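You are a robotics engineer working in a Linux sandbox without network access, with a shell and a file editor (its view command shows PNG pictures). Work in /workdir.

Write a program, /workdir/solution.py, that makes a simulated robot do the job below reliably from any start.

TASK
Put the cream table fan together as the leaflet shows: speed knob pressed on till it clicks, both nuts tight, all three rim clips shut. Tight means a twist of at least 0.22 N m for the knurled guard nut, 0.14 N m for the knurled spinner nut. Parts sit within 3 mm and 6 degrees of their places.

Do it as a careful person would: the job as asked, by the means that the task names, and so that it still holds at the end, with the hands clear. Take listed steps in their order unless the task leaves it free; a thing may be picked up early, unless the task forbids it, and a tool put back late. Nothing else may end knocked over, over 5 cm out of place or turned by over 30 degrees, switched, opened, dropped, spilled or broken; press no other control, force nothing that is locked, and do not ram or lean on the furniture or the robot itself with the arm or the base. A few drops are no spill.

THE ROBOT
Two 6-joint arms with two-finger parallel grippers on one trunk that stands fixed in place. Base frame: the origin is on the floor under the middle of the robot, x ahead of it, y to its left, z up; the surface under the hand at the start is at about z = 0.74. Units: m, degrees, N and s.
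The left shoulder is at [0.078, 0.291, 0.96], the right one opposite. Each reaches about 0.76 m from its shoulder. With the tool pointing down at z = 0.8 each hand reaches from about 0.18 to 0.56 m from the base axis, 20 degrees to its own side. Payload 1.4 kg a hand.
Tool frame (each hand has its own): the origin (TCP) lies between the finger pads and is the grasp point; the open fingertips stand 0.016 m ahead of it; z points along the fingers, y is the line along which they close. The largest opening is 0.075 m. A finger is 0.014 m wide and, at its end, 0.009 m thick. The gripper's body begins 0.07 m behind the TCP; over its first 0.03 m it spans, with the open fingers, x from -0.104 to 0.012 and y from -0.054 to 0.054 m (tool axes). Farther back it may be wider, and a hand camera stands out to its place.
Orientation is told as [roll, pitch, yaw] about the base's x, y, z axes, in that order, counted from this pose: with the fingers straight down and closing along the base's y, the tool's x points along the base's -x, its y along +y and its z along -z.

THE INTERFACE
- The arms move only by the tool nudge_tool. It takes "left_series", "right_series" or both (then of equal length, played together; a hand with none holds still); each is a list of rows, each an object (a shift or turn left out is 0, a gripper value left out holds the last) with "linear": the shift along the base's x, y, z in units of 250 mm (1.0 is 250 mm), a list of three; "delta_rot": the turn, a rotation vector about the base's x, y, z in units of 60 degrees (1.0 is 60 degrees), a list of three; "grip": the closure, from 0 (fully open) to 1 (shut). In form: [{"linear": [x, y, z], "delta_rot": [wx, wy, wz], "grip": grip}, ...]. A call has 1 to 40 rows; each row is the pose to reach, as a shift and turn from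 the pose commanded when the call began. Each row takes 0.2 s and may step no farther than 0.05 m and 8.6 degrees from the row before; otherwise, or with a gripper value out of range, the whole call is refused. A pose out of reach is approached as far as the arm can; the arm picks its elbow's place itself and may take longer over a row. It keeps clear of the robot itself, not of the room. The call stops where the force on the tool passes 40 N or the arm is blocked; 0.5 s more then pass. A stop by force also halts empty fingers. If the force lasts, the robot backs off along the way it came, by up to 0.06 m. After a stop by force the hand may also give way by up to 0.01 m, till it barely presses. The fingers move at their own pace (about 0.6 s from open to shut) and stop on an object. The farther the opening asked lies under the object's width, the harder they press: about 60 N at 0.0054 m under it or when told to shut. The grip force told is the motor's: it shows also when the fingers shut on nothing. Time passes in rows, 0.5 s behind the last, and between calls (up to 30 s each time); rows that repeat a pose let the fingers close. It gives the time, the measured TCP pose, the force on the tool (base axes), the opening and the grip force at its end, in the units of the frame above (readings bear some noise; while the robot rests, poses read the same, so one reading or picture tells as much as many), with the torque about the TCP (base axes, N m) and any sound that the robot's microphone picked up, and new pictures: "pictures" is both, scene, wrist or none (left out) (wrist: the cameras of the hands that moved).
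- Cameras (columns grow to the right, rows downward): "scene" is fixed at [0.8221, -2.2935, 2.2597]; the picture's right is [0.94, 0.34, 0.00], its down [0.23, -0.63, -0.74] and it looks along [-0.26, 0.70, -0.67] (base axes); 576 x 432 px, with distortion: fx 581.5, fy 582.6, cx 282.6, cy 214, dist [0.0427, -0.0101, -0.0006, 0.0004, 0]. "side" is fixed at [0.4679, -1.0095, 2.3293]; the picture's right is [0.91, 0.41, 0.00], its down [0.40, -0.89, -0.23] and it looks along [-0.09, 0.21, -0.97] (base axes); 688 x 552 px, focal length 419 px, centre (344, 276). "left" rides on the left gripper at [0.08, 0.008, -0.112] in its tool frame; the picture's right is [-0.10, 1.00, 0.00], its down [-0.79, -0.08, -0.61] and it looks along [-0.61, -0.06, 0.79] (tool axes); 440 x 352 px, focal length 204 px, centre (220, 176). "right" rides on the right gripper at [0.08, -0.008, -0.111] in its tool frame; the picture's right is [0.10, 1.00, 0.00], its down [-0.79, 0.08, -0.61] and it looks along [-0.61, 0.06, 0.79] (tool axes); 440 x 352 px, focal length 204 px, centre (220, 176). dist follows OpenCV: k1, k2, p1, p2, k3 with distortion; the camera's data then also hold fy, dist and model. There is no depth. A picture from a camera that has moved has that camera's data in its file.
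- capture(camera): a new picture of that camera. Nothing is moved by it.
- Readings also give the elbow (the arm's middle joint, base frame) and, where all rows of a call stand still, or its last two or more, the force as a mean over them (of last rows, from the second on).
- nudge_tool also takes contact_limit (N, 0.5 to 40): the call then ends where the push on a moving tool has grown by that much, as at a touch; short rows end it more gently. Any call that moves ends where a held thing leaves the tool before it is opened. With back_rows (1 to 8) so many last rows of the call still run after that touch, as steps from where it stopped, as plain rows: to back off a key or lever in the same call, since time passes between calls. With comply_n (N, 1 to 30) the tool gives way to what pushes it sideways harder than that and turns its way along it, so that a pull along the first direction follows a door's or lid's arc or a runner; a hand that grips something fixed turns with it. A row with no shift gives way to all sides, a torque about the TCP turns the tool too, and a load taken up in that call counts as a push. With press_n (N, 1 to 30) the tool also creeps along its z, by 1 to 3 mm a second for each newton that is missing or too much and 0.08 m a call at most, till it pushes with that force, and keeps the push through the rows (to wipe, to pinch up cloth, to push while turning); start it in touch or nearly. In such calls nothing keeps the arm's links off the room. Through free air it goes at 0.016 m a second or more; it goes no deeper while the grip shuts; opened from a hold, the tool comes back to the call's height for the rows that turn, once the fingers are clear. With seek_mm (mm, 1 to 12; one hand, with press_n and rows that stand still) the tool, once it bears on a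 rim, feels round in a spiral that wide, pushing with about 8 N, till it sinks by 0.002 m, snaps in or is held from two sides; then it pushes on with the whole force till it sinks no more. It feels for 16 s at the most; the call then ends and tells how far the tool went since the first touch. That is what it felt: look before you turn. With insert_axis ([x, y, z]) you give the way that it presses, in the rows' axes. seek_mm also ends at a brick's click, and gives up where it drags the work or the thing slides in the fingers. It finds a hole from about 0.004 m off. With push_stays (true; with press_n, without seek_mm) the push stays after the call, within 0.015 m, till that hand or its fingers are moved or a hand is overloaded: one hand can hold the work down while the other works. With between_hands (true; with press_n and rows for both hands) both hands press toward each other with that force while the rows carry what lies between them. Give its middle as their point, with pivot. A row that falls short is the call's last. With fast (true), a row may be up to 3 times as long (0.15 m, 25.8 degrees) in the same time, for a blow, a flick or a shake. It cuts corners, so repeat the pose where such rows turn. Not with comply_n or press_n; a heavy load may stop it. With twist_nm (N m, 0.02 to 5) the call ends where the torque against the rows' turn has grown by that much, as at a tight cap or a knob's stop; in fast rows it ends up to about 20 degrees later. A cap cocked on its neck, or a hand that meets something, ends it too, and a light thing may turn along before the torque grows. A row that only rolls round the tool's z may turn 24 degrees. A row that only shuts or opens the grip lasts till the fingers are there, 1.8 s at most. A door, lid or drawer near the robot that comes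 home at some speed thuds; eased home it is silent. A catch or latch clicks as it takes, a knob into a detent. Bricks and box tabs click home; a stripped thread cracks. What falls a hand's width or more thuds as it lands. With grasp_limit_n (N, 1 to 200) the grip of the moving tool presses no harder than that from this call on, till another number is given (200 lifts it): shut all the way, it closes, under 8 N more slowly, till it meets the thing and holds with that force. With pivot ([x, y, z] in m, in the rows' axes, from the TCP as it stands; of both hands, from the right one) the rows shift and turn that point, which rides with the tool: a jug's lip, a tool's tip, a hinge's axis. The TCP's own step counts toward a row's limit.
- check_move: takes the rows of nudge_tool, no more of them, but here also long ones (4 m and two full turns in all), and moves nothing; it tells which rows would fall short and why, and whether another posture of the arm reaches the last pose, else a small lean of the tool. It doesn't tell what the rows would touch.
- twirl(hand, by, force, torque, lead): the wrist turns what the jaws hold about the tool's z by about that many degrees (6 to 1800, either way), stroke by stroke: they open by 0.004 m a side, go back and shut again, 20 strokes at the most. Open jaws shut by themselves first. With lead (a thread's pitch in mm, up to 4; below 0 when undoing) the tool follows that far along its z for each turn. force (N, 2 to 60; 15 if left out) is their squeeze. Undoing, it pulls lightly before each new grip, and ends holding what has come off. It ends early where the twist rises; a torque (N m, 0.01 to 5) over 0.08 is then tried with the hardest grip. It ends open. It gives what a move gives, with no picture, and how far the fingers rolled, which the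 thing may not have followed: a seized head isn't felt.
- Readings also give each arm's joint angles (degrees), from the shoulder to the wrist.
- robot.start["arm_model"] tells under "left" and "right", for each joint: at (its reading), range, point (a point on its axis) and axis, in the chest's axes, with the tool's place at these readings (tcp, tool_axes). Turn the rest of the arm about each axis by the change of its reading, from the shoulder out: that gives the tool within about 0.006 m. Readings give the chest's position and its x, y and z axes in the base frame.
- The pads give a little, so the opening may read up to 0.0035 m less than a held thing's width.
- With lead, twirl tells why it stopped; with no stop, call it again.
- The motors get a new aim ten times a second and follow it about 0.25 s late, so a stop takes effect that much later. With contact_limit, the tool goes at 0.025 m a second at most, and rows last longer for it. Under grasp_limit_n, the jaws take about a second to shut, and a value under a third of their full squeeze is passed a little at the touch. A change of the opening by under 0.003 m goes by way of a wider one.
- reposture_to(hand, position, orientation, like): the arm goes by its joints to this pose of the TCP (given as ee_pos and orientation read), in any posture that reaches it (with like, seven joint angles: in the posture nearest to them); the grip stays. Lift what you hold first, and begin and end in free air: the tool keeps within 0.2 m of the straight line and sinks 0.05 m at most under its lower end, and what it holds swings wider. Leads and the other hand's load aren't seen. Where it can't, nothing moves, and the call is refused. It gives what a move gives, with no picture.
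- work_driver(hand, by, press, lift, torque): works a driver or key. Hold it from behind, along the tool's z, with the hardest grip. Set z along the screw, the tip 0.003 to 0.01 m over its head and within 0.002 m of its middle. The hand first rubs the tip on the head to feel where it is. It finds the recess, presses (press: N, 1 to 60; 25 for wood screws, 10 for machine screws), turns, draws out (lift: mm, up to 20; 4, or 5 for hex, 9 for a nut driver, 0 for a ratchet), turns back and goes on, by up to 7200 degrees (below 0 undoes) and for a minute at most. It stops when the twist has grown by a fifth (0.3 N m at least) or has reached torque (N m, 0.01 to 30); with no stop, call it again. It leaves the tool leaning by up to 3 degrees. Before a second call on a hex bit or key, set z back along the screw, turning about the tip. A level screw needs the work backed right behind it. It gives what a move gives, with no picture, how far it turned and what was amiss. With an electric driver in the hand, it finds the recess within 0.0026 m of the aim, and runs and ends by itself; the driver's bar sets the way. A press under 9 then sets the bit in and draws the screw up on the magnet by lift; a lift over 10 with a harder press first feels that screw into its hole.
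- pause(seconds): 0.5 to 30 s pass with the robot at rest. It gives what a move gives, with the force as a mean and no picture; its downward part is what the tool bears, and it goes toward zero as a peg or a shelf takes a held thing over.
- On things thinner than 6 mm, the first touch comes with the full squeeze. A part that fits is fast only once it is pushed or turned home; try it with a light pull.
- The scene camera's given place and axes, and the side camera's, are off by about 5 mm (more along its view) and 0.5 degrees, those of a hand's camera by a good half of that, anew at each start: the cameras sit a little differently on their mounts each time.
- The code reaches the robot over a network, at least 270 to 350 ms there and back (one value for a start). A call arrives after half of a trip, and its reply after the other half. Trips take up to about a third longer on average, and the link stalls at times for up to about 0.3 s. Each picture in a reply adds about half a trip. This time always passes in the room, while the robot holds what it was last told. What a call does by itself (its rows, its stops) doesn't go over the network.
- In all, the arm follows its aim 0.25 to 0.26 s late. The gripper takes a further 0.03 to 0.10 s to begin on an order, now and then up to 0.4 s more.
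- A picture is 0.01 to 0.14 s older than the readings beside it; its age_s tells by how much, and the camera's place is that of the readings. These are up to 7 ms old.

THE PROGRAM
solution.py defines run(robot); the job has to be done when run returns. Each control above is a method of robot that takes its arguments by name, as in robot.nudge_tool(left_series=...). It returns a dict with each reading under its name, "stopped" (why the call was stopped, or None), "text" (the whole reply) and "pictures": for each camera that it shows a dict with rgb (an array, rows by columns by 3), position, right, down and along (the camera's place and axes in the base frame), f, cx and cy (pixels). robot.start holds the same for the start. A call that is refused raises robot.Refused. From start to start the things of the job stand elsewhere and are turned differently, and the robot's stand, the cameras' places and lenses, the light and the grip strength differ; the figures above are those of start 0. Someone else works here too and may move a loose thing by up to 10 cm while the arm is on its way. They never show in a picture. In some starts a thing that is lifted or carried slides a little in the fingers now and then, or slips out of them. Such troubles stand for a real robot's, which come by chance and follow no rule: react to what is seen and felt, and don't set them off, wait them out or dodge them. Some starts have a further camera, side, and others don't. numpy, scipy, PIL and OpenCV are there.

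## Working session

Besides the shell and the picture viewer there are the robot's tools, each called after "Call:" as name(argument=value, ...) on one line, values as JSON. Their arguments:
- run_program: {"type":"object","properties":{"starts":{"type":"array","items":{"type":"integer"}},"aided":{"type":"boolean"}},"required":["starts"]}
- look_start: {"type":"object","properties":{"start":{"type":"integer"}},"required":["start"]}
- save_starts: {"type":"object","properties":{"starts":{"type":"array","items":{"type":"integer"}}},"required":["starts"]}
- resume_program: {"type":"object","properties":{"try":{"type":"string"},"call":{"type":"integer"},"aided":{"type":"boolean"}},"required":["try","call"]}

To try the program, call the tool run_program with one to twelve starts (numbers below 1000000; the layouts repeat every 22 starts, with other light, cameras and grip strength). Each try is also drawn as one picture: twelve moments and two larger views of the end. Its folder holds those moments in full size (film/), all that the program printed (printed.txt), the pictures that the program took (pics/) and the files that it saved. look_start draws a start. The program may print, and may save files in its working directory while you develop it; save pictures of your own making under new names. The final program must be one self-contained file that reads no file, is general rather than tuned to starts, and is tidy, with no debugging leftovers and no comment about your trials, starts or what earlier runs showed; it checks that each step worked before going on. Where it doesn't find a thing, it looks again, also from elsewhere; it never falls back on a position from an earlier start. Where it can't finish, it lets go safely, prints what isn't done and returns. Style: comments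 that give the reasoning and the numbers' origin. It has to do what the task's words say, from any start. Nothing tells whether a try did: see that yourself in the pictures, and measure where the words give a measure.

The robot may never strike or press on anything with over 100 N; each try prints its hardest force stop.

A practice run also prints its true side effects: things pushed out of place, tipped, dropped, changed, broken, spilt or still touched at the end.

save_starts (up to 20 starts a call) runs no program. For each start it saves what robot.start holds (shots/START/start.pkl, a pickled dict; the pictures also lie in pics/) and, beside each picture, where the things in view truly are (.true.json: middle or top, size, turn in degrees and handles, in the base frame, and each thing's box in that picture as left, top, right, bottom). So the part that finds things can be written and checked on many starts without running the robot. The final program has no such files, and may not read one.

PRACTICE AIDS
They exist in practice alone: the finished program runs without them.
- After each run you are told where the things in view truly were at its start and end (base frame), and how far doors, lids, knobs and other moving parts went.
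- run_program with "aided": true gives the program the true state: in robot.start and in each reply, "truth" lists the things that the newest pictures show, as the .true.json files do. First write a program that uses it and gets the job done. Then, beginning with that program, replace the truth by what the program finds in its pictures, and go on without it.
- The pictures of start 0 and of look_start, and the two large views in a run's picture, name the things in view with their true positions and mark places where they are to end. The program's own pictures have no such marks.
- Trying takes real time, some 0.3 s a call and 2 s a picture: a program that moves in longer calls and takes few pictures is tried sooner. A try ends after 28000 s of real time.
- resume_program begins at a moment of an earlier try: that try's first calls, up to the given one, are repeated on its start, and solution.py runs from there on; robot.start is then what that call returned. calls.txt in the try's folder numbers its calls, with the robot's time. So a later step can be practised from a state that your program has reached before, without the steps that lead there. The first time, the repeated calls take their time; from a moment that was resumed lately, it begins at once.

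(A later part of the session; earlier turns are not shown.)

```bash
cd /workdir && cat src/c_move.py src/d_fit.py src/d_tint.py
```

```text
# ---------------------------------------------------------------- clearance

# Cross-sections of a finger: tool z, least and greatest x, thickness (from the task's
# figures and from the outline that one hand's camera sees of the other).
FINGER = np.array([[0.016, -0.008, 0.007, 0.006], [0.008, -0.015, 0.008, 0.009], [0.0, -0.021, 0.008, 0.010],
                   [-0.012, -0.031, 0.009, 0.014], [-0.025, -0.043, 0.009, 0.020], [-0.04, -0.058, 0.010, 0.030],
                   [-0.053, -0.092, 0.011, 0.038], [-0.066, -0.095, 0.012, 0.038]])
FINGER_POINTS = np.array([[x, y, z] for z, x0, x1, thick in FINGER for y in (0.0, thick)
                          for x in np.linspace(x0, x1, 2 + int((x1 - x0) / 0.014))])
# Balls (x, y, z, radius) round the gripper's body, its motor, the camera and the camera's stalk.
HAND_BALLS = np.array([[x, y, -0.078, 0.017] for x in (-0.088, -0.06, -0.032, -0.004) for y in (-0.039, -0.013, 0.013, 0.039)]
                      + [[-0.044, 0, z, 0.031] for z in (-0.105, -0.135, -0.165)]
                      + [[0.088, y, -0.12, 0.016] for y in (-0.007, 0.007)]
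                      + [[x, 0, -0.121, 0.012] for x in (0.02, 0.04, 0.06)])
FINGER_COUNT = 2 * len(FINGER_POINTS)


def arm_balls(arm, q, width):
    """Centres and radii of balls that cover the fingers (first), the hand and the arm."""
    p, R, P, _ = arm.forward(q)
    finger = FINGER_POINTS + [0, width / 2, 0]
    local = np.r_[finger, finger * [1, -1, 1], HAND_BALLS[:, :3]]
    along = np.linspace(0, 1, 6)[:, None]
    centres = np.concatenate([p[..., None, :] + local @ inverse(R), P[..., 4:5, :],
                              P[..., 3:4, :] * (1 - along) + P[..., 2:3, :] * along], -2)
    return centres, np.r_[np.zeros(FINGER_COUNT), HAND_BALLS[:, 3], 0.04, [0.045] * 6]


def tube(inner, outer, low, high, centre=(0.0, 0.0)):
    """Distance function of an upright tube; with an inner radius of 0 it is a full cylinder."""
    def distance(points):
        radius = norm(points[..., :2] - centre)
        out = np.maximum(radius - outer, inner - radius) if inner else radius - outer
        up = np.maximum(points[..., 2] - high, low - points[..., 2])
        return np.hypot(np.maximum(out, 0), np.maximum(up, 0)) + np.minimum(np.maximum(out, up), 0)
    return distance


def box(centre, half, R=np.eye(3)):
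    """Distance function of a box."""
    def distance(points):
        out = np.abs((points - centre) @ R) - half
        return norm(np.maximum(out, 0)) + np.minimum(out.max(-1), 0)
    return distance


def bench(points):
    return points[..., 2] - TABLE


def clearance(obstacles, centres, radii):
    gap = np.full(centres.shape[:-2], 1.0)
    for distance in obstacles:
        gap = np.minimum(gap, (distance(centres) - radii).min(-1))
    return gap


def blend(start, end, shares):
    """Poses on the straight way between two poses."""
    (p0, R0), (p1, R1) = start, end
    shares = np.asarray(shares, float)[:, None]
    return p0 + shares * (p1 - p0), turn(shares * rotvec(R1 @ R0.T)) @ R0


# ---------------------------------------------------------------- motion

class Body:
    """The robot's controls, in true poses."""

    def __init__(self, robot):
        self.robot = robot
        self.arms = [Arm(robot.start, name) for name in HANDS]
        self.left, self.right = self.arms
        self.take(robot.start)
        for arm in self.arms:
            arm.aim = arm.read      # the pose commanded last, from which a call's rows count

    def other(self, arm):
        return self.left if arm is self.right else self.right

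    def take(self, reply):
        for arm in self.arms:
            arm.note(reply)
        self.reply = reply
        return reply

    def call(self, control, **options):
        return self.take(getattr(self.robot, control)(**options))

    def look(self, arm):
        return View(arm, self.robot.capture(camera=arm.name)["pictures"][arm.name], self.other(arm))

    def play(self, arm, p, R, width=None, **options):
        """Command a series of poses, given as they are read."""
        rows = [{"linear": (shift / 0.25).tolist(), "delta_rot": (np.degrees(swing) / 60).tolist()}
                for shift, swing in zip(p - arm.aim[0], rotvec(R @ arm.aim[1].T))]
        if width is not None:
            for row in rows:
                row["grip"] = float(np.clip(1 - width / OPEN, 0, 1))
        reply = self.call("nudge_tool", **{arm.name + "_series": rows}, **options)
        # After a stop or a press the robot goes on from where the hand is.
        arm.aim = arm.read if reply["stopped"] or "press_n" in options else (p[-1], R[-1])
        return reply

    def stay(self, arm, rows, **options):
        """Play rows that stand still."""
        return self.play(arm, np.array([arm.aim[0]] * rows), np.array([arm.aim[1]] * rows), **options)

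    def lag(self, arm):
        """The shift and turn by which the command lies beyond the hand."""
        return arm.aim[0] - arm.read[0], arm.aim[1] @ arm.read[1].T

    def follow(self, arm, path, lead=(np.zeros(3), np.eye(3)), step=0.035, swing=7.5, **options):
        """Follow a dense path of true joint angles, easing in and out; returns the last reply.

        lead: a shift and turn by which the command is to run ahead of the path."""
        p, R = arm.reading_for(path)
        p, R = np.r_[[arm.aim[0]], p + lead[0]], np.r_[[arm.aim[1]], lead[1] @ R]
        cost = np.maximum(norm(np.diff(p, axis=0)) / step, np.degrees(norm(rotvec(R[1:] @ inverse(R[:-1])))) / swing)
        cost = np.r_[0, np.cumsum(cost + 1e-9)]
        count = int(np.ceil(cost[-1])) + 1
        pace = np.r_[0.5, np.ones(count - 2), 0.5] if count > 2 else np.array([0.5, 0.5])
        places = np.interp(np.cumsum(pace) / pace.sum() * cost[-1], cost, np.arange(len(cost)))
        poses = [blend((p[k], R[k]), (p[k + 1], R[k + 1]), [place - k])
                 for place, k in zip(places, np.minimum(places.astype(int), len(p) - 2))]
        p, R = (np.concatenate(part + part[-1:]) for part in zip(*poses))
        for first in range(0, len(p), 40):
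            reply = self.play(arm, p[first:first + 40], R[first:first + 40], **options)
            if reply["stopped"]:
                break
        return reply

    def trace(self, arm, p, R, **options):
        """Go through a dense series of true poses."""
        path = arm.solve(p, R)
        if np.isnan(path).any():
            raise Trouble(f"the {arm.name} hand cannot reach {np.round(p[-1], 3)}")
        return self.follow(arm, path, **options)

    def line(self, arm, p, R=None, **options):
        """Go straight to a true pose."""
        start = arm.pose()
        return self.trace(arm, *blend(start, (p, start[1] if R is None else R), np.linspace(0, 1, 11)[1:]), **options)

    def settle(self, arm, p, R, within=0.0006, tries=6):
        """Work off what the joints' friction leaves undone of a small move; returns what is left."""
        for _ in range(tries):
            now = arm.pose()
            if norm(p - now[0]) < within and np.degrees(norm(rotvec(R @ now[1].T))) < 1000 * within:
                break
            self.line(arm, p, R, lead=self.lag(arm), step=0.01, swing=4)
        return norm(p - arm.pose()[0])

    def lean_on(self, arm, shift=np.zeros(3)):
        """Put the command so far beyond the hand; the soft arm then pushes with about 0.6 N per mm."""
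        return self.follow(arm, arm.joints()[None], lead=(shift, np.eye(3)), step=0.004)

    def grip(self, arm, width, force=200.0):
        """Open the fingers to a width, or shut them (width 0) with a force."""
        return self.stay(arm, 3, width=width, grasp_limit_n=force)


# ---------------------------------------------------------------- fitting shapes to pictures

def circle(radius, z, centre=(0.0, 0.0)):
    count = 72 if radius > 0.03 else 36
    return heading(np.arange(count) * 360 / count) * radius + [*centre, z]


def lathe(*profile, centre=(0.0, 0.0)):
    return np.concatenate([circle(radius, z, centre) for radius, z in profile])


def block(x, y, z):
    return np.array([[a, b, c] for a in x for b in y for c in z])


def hull_of(pixels):
    """Indices of the convex outline, in the order in which (dy, -dx) points outward."""
    return cv2.convexHull(pixels.astype(np.float32), clockwise=False, returnPoints=False)[:, 0]


def inside(outline, pixels, grow):
    """Which pixels lie in a convex outline that is grown by so many pixels."""
    sides = unit(np.roll(outline, -1, 0) - outline)
    normals = np.c_[sides[:, 1], -sides[:, 0]]
    return (pixels @ normals.T - (outline * normals).sum(1)).max(1) < grow


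def hand_solids(tool_pose, width):
    """Convex pieces of a hand: each finger in two parts, the body and the motor."""
    finger = FINGER_POINTS + [0, width / 2, 0]
    parts = [piece * [1, side, 1] for side in (1, -1)
             for piece in (finger[finger[:, 2] > -0.045], finger[finger[:, 2] < -0.035])]
    parts += [block((-0.104, 0.012), (-0.054, 0.054), (-0.056, -0.09)),
              lathe((0.03, -0.09), (0.03, -0.2), centre=(-0.044, 0))]
    return [tool_pose[0] + part @ tool_pose[1].T for part in parts]


def gripper_mask(view, grow):
    """Pixels that the camera's own gripper covers."""
    mask = np.zeros(view.rgb.shape[:2], np.uint8)
    for solid in hand_solids(view.tool(), view.width):
        cv2.fillConvexPoly(mask, cv2.convexHull(view.project(solid).round().astype(np.int32)), 1)
    return cv2.dilate(mask, np.ones((2 * grow + 1,) * 2, np.uint8)) > 0


class Shape:
    """What a thing shows to a camera, in its own frame (z up from its foot).

    solids: convex clouds of points; the outline of their union counts.
    marks:  convex clouds that stand out from the solids by their colour.
    rings:  flat closed curves, each with what to expect of the brightness: +1 brighter inside,
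            -1 darker inside, 0 either, WIRE a thin bright line."""

    def __init__(self, solids=(), marks=(), rings=()):
        self.solids, self.marks, self.rings = list(solids), list(marks), list(rings)

    def contour(self, view, pose, covers):
        """Visible contour points (own frame), their outward normals in the picture, and their kinds."""
        place = lambda points: pose[0] + points @ pose[1].T

        def outline(points):
            pixels = view.project(points)
            return pixels[hull_of(pixels)], norm(points.mean(0) - view.p)

        in_front = lambda points: ((points - view.p) @ view.R[:, 2]).min() > 0.03
        blinds = [outline(c) for c in covers if in_front(c)]
        own = [outline(place(s)) for s in self.solids]
        found = [np.zeros((0, 6))]
        items = [(s, 0) for s in self.solids + self.marks] + self.rings
        for k, (points, kind) in enumerate(items):
            if not in_front(place(points)):
                continue
            pixels = view.project(place(points))
            order = hull_of(pixels)
            order = np.r_[order, order[0]]
            length = np.r_[0, np.cumsum(norm(np.diff(pixels[order], axis=0)))]
            at = np.arange(0.5, length[-1], max(1.5, length[-1] / 150))
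            walk = lambda values, s: np.stack([np.interp(s % length[-1], length, c) for c in values[order].T], 1)
            local = walk(points, at)
            world = place(local)
            where, tangent = view.project(world), unit(walk(pixels, at + 1) - walk(pixels, at - 1))
            keep = ((where > 4) & (where < np.array(view.rgb.shape[1::-1]) - 5)).all(1)
            keep[keep] = ~view.covered()[where[keep, 1].astype(int), where[keep, 0].astype(int)]
            for shade, depth in blinds:
                keep &= ~(inside(shade, where, 2) & (norm(world - view.p) > depth - 0.01))
            for j, (shade, depth) in enumerate(own):
                if k < len(own) and j != k:
                    keep &= ~inside(shade, where, 1)
                elif len(own) <= k < len(own) + len(self.marks):
                    keep &= ~(inside(shade, where, 1) & (norm(place(points).mean(0) - view.p) > depth + 0.004))
            found.append(np.c_[local, tangent[:, 1], -tangent[:, 0], np.full(len(at), kind)][keep])
        found = np.concatenate(found)
        return found[:, :3], found[:, 3:5], found[:, 5]


WIRE = 2


def find_edges(view, pixels, normals, kinds, reach):
    """How far along each normal the best edge lies (pixels), and how strong it is."""
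    steps = np.arange(-reach - 2, reach + 2.01, 0.5)
    spots = pixels[:, None] + steps[:, None] * normals[:, None]
    along = normals[:, None, ::-1] * [1, -1]
    profile = sum(cv2.remap(view.levels(), (spots + s * along).astype(np.float32), None, cv2.INTER_CUBIC,
                            borderMode=cv2.BORDER_REPLICATE) for s in (-0.7, 0, 0.7)) / 3
    slope = profile[:, 4:-2] - profile[:, 2:-4]
    light = profile.mean(2)
    ridge = light[:, 3:-3] - (light[:, :-6] + light[:, 6:]) / 2
    kinds = kinds[:, None]
    # A change of hue counts double: cream and the bench may be equally bright.
    mean = slope.mean(2)
    strength = np.sqrt(mean ** 2 + 4 * slope.var(2))
    strength = np.where(kinds == 0, strength, np.where(kinds == WIRE, ridge, strength * (kinds * mean < 0)))
    steps = steps[3:-3]
    peak = (strength[:, 1:-1] >= strength[:, :-2]) & (strength[:, 1:-1] > strength[:, 2:])
    worth = peak * np.sqrt(np.maximum(strength[:, 1:-1], 0)) * np.exp(-0.5 * (steps[1:-1] / reach) ** 2)
    row, best = np.arange(len(pixels)), worth.argmax(1) + 1
    a, b, c = (strength[row, best + d] for d in (-1, 0, 1))
    offset = steps[best] + 0.5 * np.clip((a - c) / np.minimum(2 * (a - 2 * b + c), -1e-6), -0.5, 0.5)
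    return offset, b * (worth.max(1) > 0)


class Fit:
    """A pose found by fit(), with the share of the visible contour that the pictures bear out."""

    def __init__(self, pose, support, count, spread):
        self.pose, self.support, self.count, self.spread = pose, support, count, spread
        self.p, self.R = pose
        self.yaw = float(bearing(self.R[:, 0]))
        self.tilt = float(np.degrees(np.arccos(np.clip(self.R[2, 2], -1, 1))))


EDGE = 6.0      # grey levels per pixel from which a change is an edge, not grain


def fit(shape, views, guess, doubt, reaches=(4, 3, 2, 1.5, 1.5), covers=()):
    """Move a shape from a guessed pose till its contours lie on the edges in the views.

    doubt: how far the guess may be off along x, y, z (m) and about them (degrees)."""
    p, R = guess
    prior = 1 / np.maximum(np.r_[doubt[:3], np.radians(doubt[3:])], 1e-7) ** 2
    for reach in reaches:
        slopes, offsets, strengths, owners = [], [], [], []
        for k, view in enumerate(views):
            local, normals, kinds = shape.contour(view, (p, R), list(covers) + view.others)
            if len(local) < 6:
                continue
            lever = local @ R.T
            offset, strength = find_edges(view, view.project(p + lever), normals, kinds, reach)
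            seen = (p + lever - view.p) @ view.R
            by_shift = np.c_[normals, -(normals * seen[:, :2]).sum(1) / seen[:, 2]] * (view.f / seen[:, 2:]) @ view.R.T
            slopes.append(np.c_[by_shift, np.cross(lever, by_shift), kinds != WIRE])
            offsets.append(offset)
            strengths.append(strength)
            owners.append(np.full(len(local), k))
        if not slopes:
            return Fit(guess, 0.0, 0, np.full(6, 1.0))
        slopes, offsets, strengths, owners = map(np.concatenate, (slopes, offsets, strengths, owners))
        # Glare swells or shrinks a whole outline a little; each view gets a term for that.
        J = np.c_[slopes[:, :6], slopes[:, 6:] * (owners[:, None] == np.arange(len(views)))]
        pull = np.r_[prior, np.full(len(views), 1 / 0.25 ** 2)]
        away = np.r_[p - guess[0], rotvec(R @ guess[1].T), np.zeros(len(views))]
        step = np.zeros(J.shape[1])
        for tolerance in np.geomspace(reach, reach / 4, 4):
            # Neighbouring contour points err together, so each counts as good to a pixel only.
            weight = np.clip(strengths / (2 * EDGE), 0, 1) ** 2 / (1 + ((offsets - J @ step) / tolerance) ** 2) ** 2
            normal = J.T @ (J * weight[:, None]) + np.diag(pull)
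            step = np.linalg.solve(normal, J.T @ (weight * offsets) - pull * away)
        p, R = p + step[:3], turn(step[3:6]) @ R
    good = (np.abs(offsets - J @ step) < 0.8) & (strengths > EDGE)
    return Fit((p, R), float(good.mean()), int(good.sum()), np.sqrt(np.diag(np.linalg.inv(normal))[:6]))


# ---------------------------------------------------------------- finding things by their colour

BLUE, LIGHT = np.eye(2)


def tint_at(views, points, mix, covers=()):
    """A mix of blueness and brightness at a table of points: the median over the views, NaN where none sees.

    Glare, and whatever stands higher or lower than the points, falls elsewhere in each view and drops out."""
    seen = []
    for view in views:
        logs = np.log(view.levels() + 12)       # as logarithms, to which the exposure only adds
        image = (mix[0] * (logs[..., 2] - logs[..., 0]) + mix[1] * logs.mean(2)).astype(np.float32)
        image[view.covered()] = np.nan
        for solid in list(covers) + view.others:
            if ((solid - view.p) @ view.R[:, 2]).min() > 0.03:
                cv2.fillConvexPoly(image, cv2.convexHull(view.project(solid).round().astype(np.int32)), np.nan)
        pixels = np.clip(view.project(points), -9, 9999).astype(np.float32)
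        seen.append(cv2.remap(image, pixels, None, cv2.INTER_LINEAR, borderValue=np.nan))
    seen = np.sort(seen, 0)
    count = np.isfinite(seen).sum(0, keepdims=True)
    return (np.take_along_axis(seen, (count - 1) // 2, 0) + np.take_along_axis(seen, count // 2, 0))[0] / 2


class Sign:
    """Level patches at one height of a thing that stand out from their surroundings by a tint."""

    CELL = 0.0025   # of the map in which they are sought: about a pixel at the distance of the bench

    def __init__(self, height, mix, patches, holes=()):
        self.height, self.mix, self.patches, self.holes = height, mix, patches, holes

    def stencil(self, yaw):
        """Masks of the patches, and of them together with a band round them."""
        size = max(norm(patch[:, :2]).max() for patch in self.patches)
        band = int(np.clip(0.7 * size, 0.01, 0.02) / self.CELL)
        half = int(size / self.CELL) + band + 1
        inner = np.zeros((2 * half + 1,) * 2, np.uint8)
        for value, clouds in ((1, self.patches), (0, self.holes)):
            for cloud in clouds:
                cells = (cloud @ spin(yaw).T)[:, 1::-1] / self.CELL + half
                cv2.fillConvexPoly(inner, cv2.convexHull(cells.round().astype(np.int32)), value)
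        window = cv2.dilate(inner, cv2.getStructuringElement(cv2.MORPH_ELLIPSE, (2 * band + 1,) * 2))
        return inner.astype(np.float32), window.astype(np.float32)

    def search(self, views, yaws, allowed):
        """The likeliest places on the bench, best first: likeness (up to 1) and pose of each."""
        x, y = np.meshgrid(np.arange(0.1, 0.95, self.CELL), np.arange(-0.6, 0.6, self.CELL), indexing="ij")
        feet = np.stack([x, y, np.full_like(x, TABLE)], -1)
        image = tint_at(views, feet + self.height * UP, self.mix)
        known = np.isfinite(image).astype(np.float32)
        image = np.nan_to_num(image - np.nanmedian(image))
        total = lambda values, mask: cv2.filter2D(values, -1, mask, borderType=cv2.BORDER_CONSTANT)
        best, best_yaw = np.zeros(x.shape), np.zeros(x.shape)
        for yaw in yaws:
            # The correlation between the stencil and the map, over the cells that were seen.
            inner, window = self.stencil(yaw)
            count = total(known, window) + 1e-3
            share, mean = total(known, inner) / count, total(image, window) / count
            spread = total(image ** 2, window) / count - mean ** 2 + 0.05 ** 2     # a faint likeness is none
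            likeness = (total(image, inner) / count - share * mean) / np.sqrt(np.maximum(share * (1 - share) * spread, 1e-6))
            likeness *= count > 0.7 * window.sum()
            best_yaw[likeness > best] = yaw
            best = np.maximum(best, likeness)
        peaks = (best == cv2.dilate(best, np.ones((11, 11)))) & (best > 0.3)
        peaks[peaks] = allowed(feet[peaks])
        return [(best[peaks][k], (feet[peaks][k], spin(best_yaw[peaks][k]))) for k in np.argsort(-best[peaks])]
```

```bash
cd /workdir && cat src/e_shapes.py src/f_plan.py src/h_carry.py
```

```text
# ---------------------------------------------------------------- the fan and its parts
# Sizes in m, measured in close pictures of the hands' cameras. Each thing has its origin in the
# middle of its foot; the fan has it under the shaft, with x along the hinge and the nose at -y.

STEM = np.array([0.0, -0.0976, 0.023])      # foot of the knob's stem
STEM_TOP = 0.033
FACE = 0.1495                               # the motor's face, with a pin on either side along x
BOSS_TOP = 0.163                            # thread of the guard nut
COLLAR_TOP = 0.1675                         # the propeller rests here
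SHAFT_TOP = 0.2025                          # thread of the spinner nut
BLADE = np.array([[17, -8, 3], [50, -35, 5], [63, -32, 7], [74, -16, 10], [76.5, -1, 12.5], [74, 21, 15.5],
                  [66, 37, 18.5], [49.5, 45.5, 23], [20, 7, 22]]) / 1000
CLIP_TURNS = (90.0, 210.0, 330.0)           # the first clip goes to the fan's back
HINGE = np.array([0.0955, 0.0, 0.006])      # of a clip that lies along x
TAB = np.array([[x, y, z] for x in (-0.001, 0.001) for y in (-0.0085, 0.0085) for z in (-0.02, 0.002)])     # shut, from the hinge
CLIP_OPEN = 110.0


class Thing:
    """A part: how it looks, what room it takes and where it is."""

    def __init__(self, name, shape, bodies, radius, height, period=None):
        self.name, self.shape, self.bodies, self.radius, self.height = name, shape, bodies, radius, height
        self.period = period    # degrees after which it looks the same; None for a round thing
        self.pose = None
        self.holder = self.in_hand = None
        clouds = shape.solids + shape.marks
        self.outline = np.concatenate([cloud[::1 + len(cloud) // 30] for cloud in clouds])

    @property
    def p(self):
        return self.pose[0]

    @property
    def yaw(self):
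        return float(bearing(self.pose[1][:, 0]))

    def at(self, local):
        return self.pose[0] + np.asarray(local) @ self.pose[1].T

    def distance(self, points):
        local = (points - self.pose[0]) @ self.pose[1]
        return np.min([body(local) for body in self.bodies], 0)

    def covers(self):
        return [self.at(solid) for solid in self.shape.solids]


def make_fan():
    base = np.r_[lathe((0.0626, 0.001), (0.0626, 0.013), (0.0606, 0.0226)),
                 lathe((0.0344, 0.001), (0.0344, 0.013), (0.0322, 0.0226), centre=(0, -0.0876))]
    motor = lathe((0.035, 0.072), (0.041, 0.088), (0.041, 0.143), (0.0385, FACE))
    yoke = [block((s * 0.0425, s * 0.0485), (-0.0118, 0.0118), (0.0226, 0.117)) for s in (1, -1)]
    hinge = [lathe((0.0096, s * 0.0485), (0.0096, s * 0.0563))[:, [2, 0, 1]] + [0, 0, 0.1043] for s in (1, -1)]
    shape = Shape([base, motor, lathe((0.0036, COLLAR_TOP), (0.0036, SHAFT_TOP))] + yoke,
                  hinge + [lathe((0.0145, FACE), (0.0145, BOSS_TOP)),
                           lathe((0.003, STEM[2]), (0.003, STEM_TOP), centre=STEM[:2])],
                  [(circle(0.0385, FACE), 1)])
    bodies = [tube(0, 0.063, 0, 0.023), tube(0, 0.049, 0, 0.023, (0, -0.044)), tube(0, 0.035, 0, 0.023, (0, -0.088)),
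              tube(0, 0.003, 0, STEM_TOP, STEM[:2]), tube(0, 0.041, 0.07, FACE), tube(0, 0.015, 0.1, BOSS_TOP),
              tube(0, 0.004, 0.1, SHAFT_TOP), box([0, 0, 0.06], [0.057, 0.012, 0.057])]
    return Thing("fan", shape, bodies, 0.063, SHAFT_TOP, 360)


def make_knob():
    shape = Shape([lathe((0.0133, 0.0008), (0.0133, 0.0165), (0.0122, 0.018))], rings=[(circle(0.0122, 0.018), 0)])
    return Thing("speed knob", shape, [tube(0, 0.0133, 0, 0.018)], 0.0133, 0.018)


def make_rear_guard():
    pin_holes = [(circle(0.0024, 0.0015, (x, 0)), -1) for x in (0.027, -0.027)]
    shape = Shape(marks=[lathe((0.0899, 0.0315), (0.0899, 0.033))],
                  rings=[(circle(0.0364, 0.0015), 1), (circle(0.0147, 0.0015), -1), (circle(0.0847, 0.032), -1),
                         (circle(0.0599, 0.0024), WIRE), (circle(0.0768, 0.0116), WIRE)] + pin_holes)
    bodies = [tube(0, 0.066, 0, 0.004), tube(0.066, 0.08, 0.002, 0.014), tube(0.08, 0.09, 0.012, 0.034)]
    return Thing("rear guard", shape, bodies, 0.09, 0.034, 180)


def make_guard_nut():
    shape = Shape([lathe((0.0221, 0), (0.0221, 0.0148))], rings=[(circle(0.0156, 0.0148), 0)])
    return Thing("guard nut", shape, [tube(0, 0.0222, 0, 0.015)], 0.0222, 0.015)


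def make_propeller():
    shape = Shape([lathe((0.0198, 0), (0.0198, 0.0255))] + [BLADE @ spin(a).T for a in (0, 120, 240)],
                  rings=[(circle(0.0198, 0.0255), 0), (circle(0.0037, 0.0255), -1)])
    # A blade is steep at the hub and flattens outward: two slabs stand for it.
    slabs = [box(spin(a) @ [x, y, 0.013], half, spin(a) @ about([1, 0, 0], slope)) for a in (0, 120, 240)
             for x, y, half, slope in ((0.028, 0, [0.01, 0.018, 0.001], 35), (0.057, 0.004, [0.02, 0.04, 0.002], 13))]
    return Thing("propeller", shape, [tube(0, 0.02, 0, 0.0255)] + slabs, 0.077, 0.0255, 120)


def make_spinner():
    shape = Shape([lathe((0.015, 0.0016), (0.0158, 0.0139), (0.0121, 0.019))], rings=[(circle(0.0121, 0.019), 0)])
    return Thing("spinner nut", shape, [tube(0, 0.0152, 0, 0.019)], 0.0152, 0.019)


def clip_at(bearing, angle):
    """Corners of a clip's tab; at an angle of 0 it hangs down, shut."""
    return (HINGE + TAB @ about([0, -1, 0], angle).T) @ spin(bearing).T


def make_front_guard():
    shape = Shape(marks=[lathe((0.0247, 0.0437), (0.0247, 0.054), (0.022, 0.0565)), lathe((0.0927, 0.0008), (0.0927, 0.0062))]
                  + [clip_at(a, CLIP_OPEN) for a in CLIP_TURNS],
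                  rings=[(circle(0.058, 0.0388), WIRE), (circle(0.0772, 0.0279), WIRE)])
    dome = [(0.0935, 0.007), (0.087, 0.019), (0.079, 0.029), (0.068, 0.035), (0.055, 0.041), (0.036, 0.044), (0.025, 0.0565)]
    clips = [box(spin(a) @ [0.106, 0, 0.008], [0.013, 0.009, 0.007], spin(a)) for a in CLIP_TURNS]
    return Thing("front guard", shape, [tube(0, r, 0, z) for r, z in dome] + clips, 0.0935, 0.0565, 120)


# ---------------------------------------------------------------- planning

def relative(frame, pose):
    """A pose, told in a frame."""
    return frame[1].T @ (pose[0] - frame[0]), frame[1].T @ pose[1]


def compose(frame, pose):
    return frame[0] + apply(frame[1], pose[0]), frame[1] @ pose[1]


def raised(pose, height):
    return pose[0] + height * UP, pose[1]


CHEST = box([0.0, 0.0, 0.86], [0.16, 0.45, 0.05])   # the plate that the shoulders stand on
GAP = 0.015                                         # kept on free ways: the soft arm cuts corners by a centimetre


class Cell(Body):
    """The robot among the things on the bench."""

    def __init__(self, robot):
        super().__init__(robot)
        self.fan, self.knob, self.rear, self.nut = make_fan(), make_knob(), make_rear_guard(), make_guard_nut()
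        self.propeller, self.spinner, self.front = make_propeller(), make_spinner(), make_front_guard()
        self.parts = [self.knob, self.rear, self.nut, self.propeller, self.spinner, self.front]
        self.things = [self.fan] + self.parts
        self.clutter = None     # tree of points on whatever else stands about
        self.mounts = {}        # camera's place on each hand, as it is read
        self.random = np.random.default_rng(0)
        for arm in self.arms:
            view = View(arm, robot.start["pictures"][arm.name], self.other(arm))
            self.mounts[arm.name] = relative(view.read_tool, view.read)

    def take(self, reply):
        super().take(reply)
        for thing in getattr(self, "things", []):
            if thing.holder:
                thing.pose = compose(thing.holder.pose(), thing.in_hand)
        return reply

    def held(self, arm):
        return next((thing for thing in self.things if thing.holder is arm), None)

    def obstacles(self, arm, but=()):
        centres, radii = arm_balls(self.other(arm), self.other(arm).joints(), self.other(arm).width)
        centres, radii = np.r_[centres[:FINGER_COUNT:7], centres[FINGER_COUNT:]], np.r_[radii[:FINGER_COUNT:7] + 0.008, radii[FINGER_COUNT:]]
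        found = [bench, CHEST, lambda points: (cdist(points.reshape(-1, 3), centres) - radii).min(1).reshape(points.shape[:-1]) - 0.01]
        found += [t.distance for t in self.things if t.pose is not None and t.holder is not arm and t not in but]
        if self.clutter is not None:
            found.append(lambda points: np.minimum(self.clutter.query(points, distance_upper_bound=0.1)[0], 0.1) - 0.012)
        return found

    def room(self, arm, q, width=None, but=(), load=None):
        """Least distance between the arm, at true joint angles q, and all else; -1 out of reach.

        load: points in the tool's frame that ride along."""
        fine = arm.margin(q) > 3
        gap = np.full(fine.shape, -1.0)
        if fine.any():
            centres, radii = arm_balls(arm, q[fine], arm.width if width is None else width)
            if load is not None:
                p, R = arm.forward(q[fine])[:2]
                centres, radii = np.concatenate([centres, p[:, None] + load @ inverse(R)], 1), np.r_[radii, np.zeros(len(load))]
            gap[fine] = clearance(self.obstacles(arm, but), centres, radii)
        return gap

    def load(self, arm):
        thing = self.held(arm)
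        return None if thing is None else thing.in_hand[0] + thing.outline @ thing.in_hand[1].T

    def route(self, arm, goal, width=None):
        """A free path of joint angles to a goal, through as few and as near waypoints as will do; or None."""
        start, load = arm.joints(), self.load(arm)
        width = max(arm.width, width or 0)
        room = lambda q: self.room(arm, q, width, load=load)

        def leg(a, b):
            return np.linspace(a, b, 3 + int(np.abs(b - a).max() / 0.025))

        def free(a, b):
            path = leg(a, b)
            # Where an end itself lies close to something, the way may begin or end that close.
            needed = np.minimum(GAP, np.minimum(ends[0] + 0.08 * norm(path - start), ends[1] + 0.08 * norm(path - goal)) - 0.001)
            return all((room(path[part]) > needed[part]).all() for part in (slice(2, None, 4), slice(None)))

        ends = room(np.array([start, goal]))
        if ends[1] < 0:
            return None
        if free(start, goal):
            return leg(start, goal)
        # Waypoints lie round the straight way; the higher ones are the likelier to be free.
        shares = self.random.uniform(0, 1, (400, 1))
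        ways = start + shares * (goal - start) + self.random.normal(size=(400, 6)) * self.random.uniform(0.1, 0.5, (400, 1)) * [1, 1, 1.3, 1.3, 0.5, 0.5]
        if load is not None:    # what is carried stays near upright
            upright = (arm.forward(ways)[1] @ self.held(arm).in_hand[1])[:, 2, 2]
            ways = ways[upright > 0.85]
        ways = ways[room(ways) > 2 * GAP]
        ways = ways[np.argsort(norm(ways - start) + norm(ways - goal))][:80]
        firsts, lasts = [], []
        for way in ways:
            from_start, to_goal = free(start, way), free(way, goal)
            if from_start and to_goal:
                return np.r_[leg(start, way), leg(way, goal)]
            pairs = [(way, last) for last in lasts[:5] if from_start] + [(first, way) for first in firsts[:5] if to_goal]
            for first, last in pairs:
                if free(first, last):
                    return np.r_[leg(start, first), leg(first, last), leg(last, goal)]
            firsts += [way] * from_start
            lasts += [way] * to_goal
        return None

    def travel(self, arm, pose, width=None):
        """Go to a pose on a free path."""
        path = self.route(arm, arm.solve(*pose), width)
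        if path is None:
            raise Trouble(f"the {arm.name} hand finds no free way to {np.round(pose[0], 3)}")
        reply = self.follow(arm, path[1:], width=width)
        if reply["stopped"]:
            raise Trouble(f"the {arm.name} hand was stopped on its way: {reply['stopped']}")

    def park(self, arm):
        """Take a hand out of the way: high, beside its shoulder."""
        self.travel(arm, (np.array([0.26, 0.38 * arm.side, 1.0]), tool(15 * arm.side, 8)))

    def facing(self, arm, point):
        return float(bearing(point - arm.shoulder))

    def camera(self, arm, p, R):
        """Where the camera is when the tool is at p, R."""
        eye, axes = self.mounts[arm.name]
        return p + apply(R, eye + arm.errors[6:9]), R @ axes

    def vantages(self, arm, target, distances, liking, but=()):
        """Free tool poses from which the camera has a point in plain sight, the best liked first.

        liking: gives a mark for the directions in which the camera would look."""
        grid = np.meshgrid(self.facing(arm, target) + np.arange(-75, 76, 12.5), np.arange(-10, 71, 8.0), distances, [-25, 0, 25])
        azimuth, lean, distance, roll = (g.ravel() for g in grid)
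        R = tool(azimuth, lean, roll)
        eye, axes = self.camera(arm, np.zeros(3), R)
        sight = axes @ unit([0, -0.38, 1])      # the part of the picture that the gripper leaves free
        p = target - distance[:, None] * sight - eye
        q = arm.solve(p, R)
        good = arm.margin(q) > 8
        good[good] = self.room(arm, q[good], load=self.load(arm)) > GAP + 0.005
        ray = target - sight[good, None] * (distance[good, None] * np.linspace(0.2, 0.85, 12))[..., None]
        good[good] = clearance(self.obstacles(arm, but)[2:], ray, 0.0) > 0.003
        marks = liking(sight) - 4 * distance - 0.002 * np.abs(roll) - 0.05 * norm(np.nan_to_num(q) - arm.joints())
        return [(p[k], R[k]) for k in np.argsort(-marks) if good[k]]

    def watch(self, arm, target, distances=(0.16, 0.2, 0.25, 0.31), liking=lambda sight: 0.0, but=()):
        """Bring a hand to where it sees a point; returns whether there was such a place."""
        for pose in self.vantages(arm, target, distances, liking, but)[:4]:
            path = self.route(arm, arm.solve(*pose))
            if path is not None:
                return not self.follow(arm, path[1:])["stopped"]
        return False

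    def covers(self, *but):
        return [solid for t in self.things if t.pose is not None and t not in but for solid in t.covers()]


# ---------------------------------------------------------------- grasping and carrying

TURNS = np.arange(0, 360, 10.0)     # ways round a part from which a hand may come
LEANS = np.arange(0, 56, 5.0)
TIPS = np.tile(FINGER_POINTS[:, 2], 2) > -0.02


def fingertip(lean):
    """The point of the fingertips' end that a leaning hand brings onto a part's axis: near the lower corner."""
    ahead = 0.004 * np.clip(np.asarray(lean, float) / 20, -1, 1)
    return np.stack([ahead, 0 * ahead, 0 * ahead + 0.016], -1)


def pinch(azimuth, lean, low):
    """Tool poses that hold an upright cylinder, with the fingertips' lowest corner `low` over its foot.

    The fingers close along a level line, so the lean does not matter to the part."""
    azimuth, lean = np.broadcast_arrays(np.asarray(azimuth, float), np.asarray(lean, float))
    R, tip = tool(azimuth, lean), fingertip(lean)
    height = low + (0.007 - np.abs(tip[..., 0])) * np.abs(np.sin(np.radians(lean)))
    return height[..., None] * UP - apply(R, tip), R


def rim_grasps():
    """Tool poses on the rear guard's rim. Its wall slopes by 33 degrees, and so must the pads."""
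    side, lean, way = np.meshgrid([90.0, -90.0], np.arange(-10, 31, 5.0), TURNS, indexing="ij")
    slope = about([0, 1, 0], 33.0)
    R = slope @ tool(side, lean)
    p = [0.0868, 0, 0.033] - 0.012 * slope[:, 2] - apply(R, fingertip(lean))
    return apply(spin(way), p).reshape(-1, len(TURNS), 3), (spin(way) @ R).reshape(-1, len(TURNS), 3, 3), np.abs(lean).reshape(-1, len(TURNS))


class Hold:
    """The ways to hold a part: rows of like grasps, each from all ways round, in the part's frame."""

    def __init__(self, width, force, low=None, allowed=None):
        self.width, self.force, self.low = width, force, low
        self.opening = min(OPEN, width + 0.024)
        if low is None:
            self.p, self.R, lean = rim_grasps()
        else:
            way, lean = np.meshgrid(TURNS, LEANS)
            self.p, self.R = pinch(way, lean, low)
        self.cost = 0.003 * lean        # the more upright the hand, the better
        self.allowed = np.ones(len(TURNS), bool) if allowed is None else allowed

    def pose(self, row, way):
        return self.p[row, way], self.R[row, way]


class Carrier(Cell):
    """Finds grasps, picks parts up and sets them down."""

    def __init__(self, robot):
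        super().__init__(robot)
        # A finger beside the propeller's hub stands in a gap between blades; the other one then
        # stands over the low half of a blade, which leaves the hub's upper 12 mm to hold.
        by_blades = np.isin((TURNS + 90) % 60, (40, 50))
        self.holds = {self.knob: Hold(0.0266, 50, 0.003), self.nut: Hold(0.0442, 40, 0.003),
                      self.spinner: Hold(0.0302, 40, 0.004), self.propeller: Hold(0.0396, 50, 0.014, by_blades),
                      self.front: Hold(0.0494, 50, 0.0455), self.rear: Hold(0.005, 60)}

    def ease(self, arm, poses, lift, width, but):
        """How easily a hand comes down on grasp poses: 1 is ample, under 0 it does not work."""
        q, above = arm.solve(*poses), arm.solve(*raised(poses, lift))
        ease = (np.minimum(arm.margin(q), arm.margin(above)) - 5) / 20
        fine = ease > 0
        if fine.any():
            obstacles = self.obstacles(arm, but)
            centres, radii = arm_balls(arm, q[fine], width)
            centres[:, :FINGER_COUNT][:, TIPS, 2] += 0.012      # the fingertips are meant to come near the ground
            room = np.minimum(clearance(obstacles, centres, radii), clearance(obstacles, *arm_balls(arm, above[fine], width)))
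            ease[fine] = np.minimum(ease[fine], (room - 0.006) / 0.012)
        return np.minimum(ease, 1)

    def ease_at(self, arm, part, pose, lift):
        hold = self.holds[part]
        return self.ease(arm, compose(pose, (hold.p, hold.R)), lift, hold.opening, [part])

    def pairing(self, part, at_start, at_end, period):
        """Best grasp for both ends of a carry: its ease, row and way, and by how much the part's goal is turned."""
        hold = self.holds[part]
        shifts = np.arange(0, len(TURNS), int((period or 10) / 10))
        both = np.array([np.minimum(at_start, np.roll(at_end, -shift, 1)) + 0.1 * (at_start + np.roll(at_end, -shift, 1))
                         for shift in shifts])
        fine = np.array([np.minimum(at_start, np.roll(at_end, -shift, 1)) > 0 for shift in shifts]) & hold.allowed
        marks = np.where(fine, 1 + both - hold.cost, -1)
        shift, row, way = np.unravel_index(marks.argmax(), marks.shape)
        return marks.max(), row, way, TURNS[shifts[shift]]

    def hand_for(self, part, pose):
        """The tool pose that has a held part at a pose."""
        R = pose[1] @ part.in_hand[1].T
        return pose[0] - R @ part.in_hand[0], R
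```

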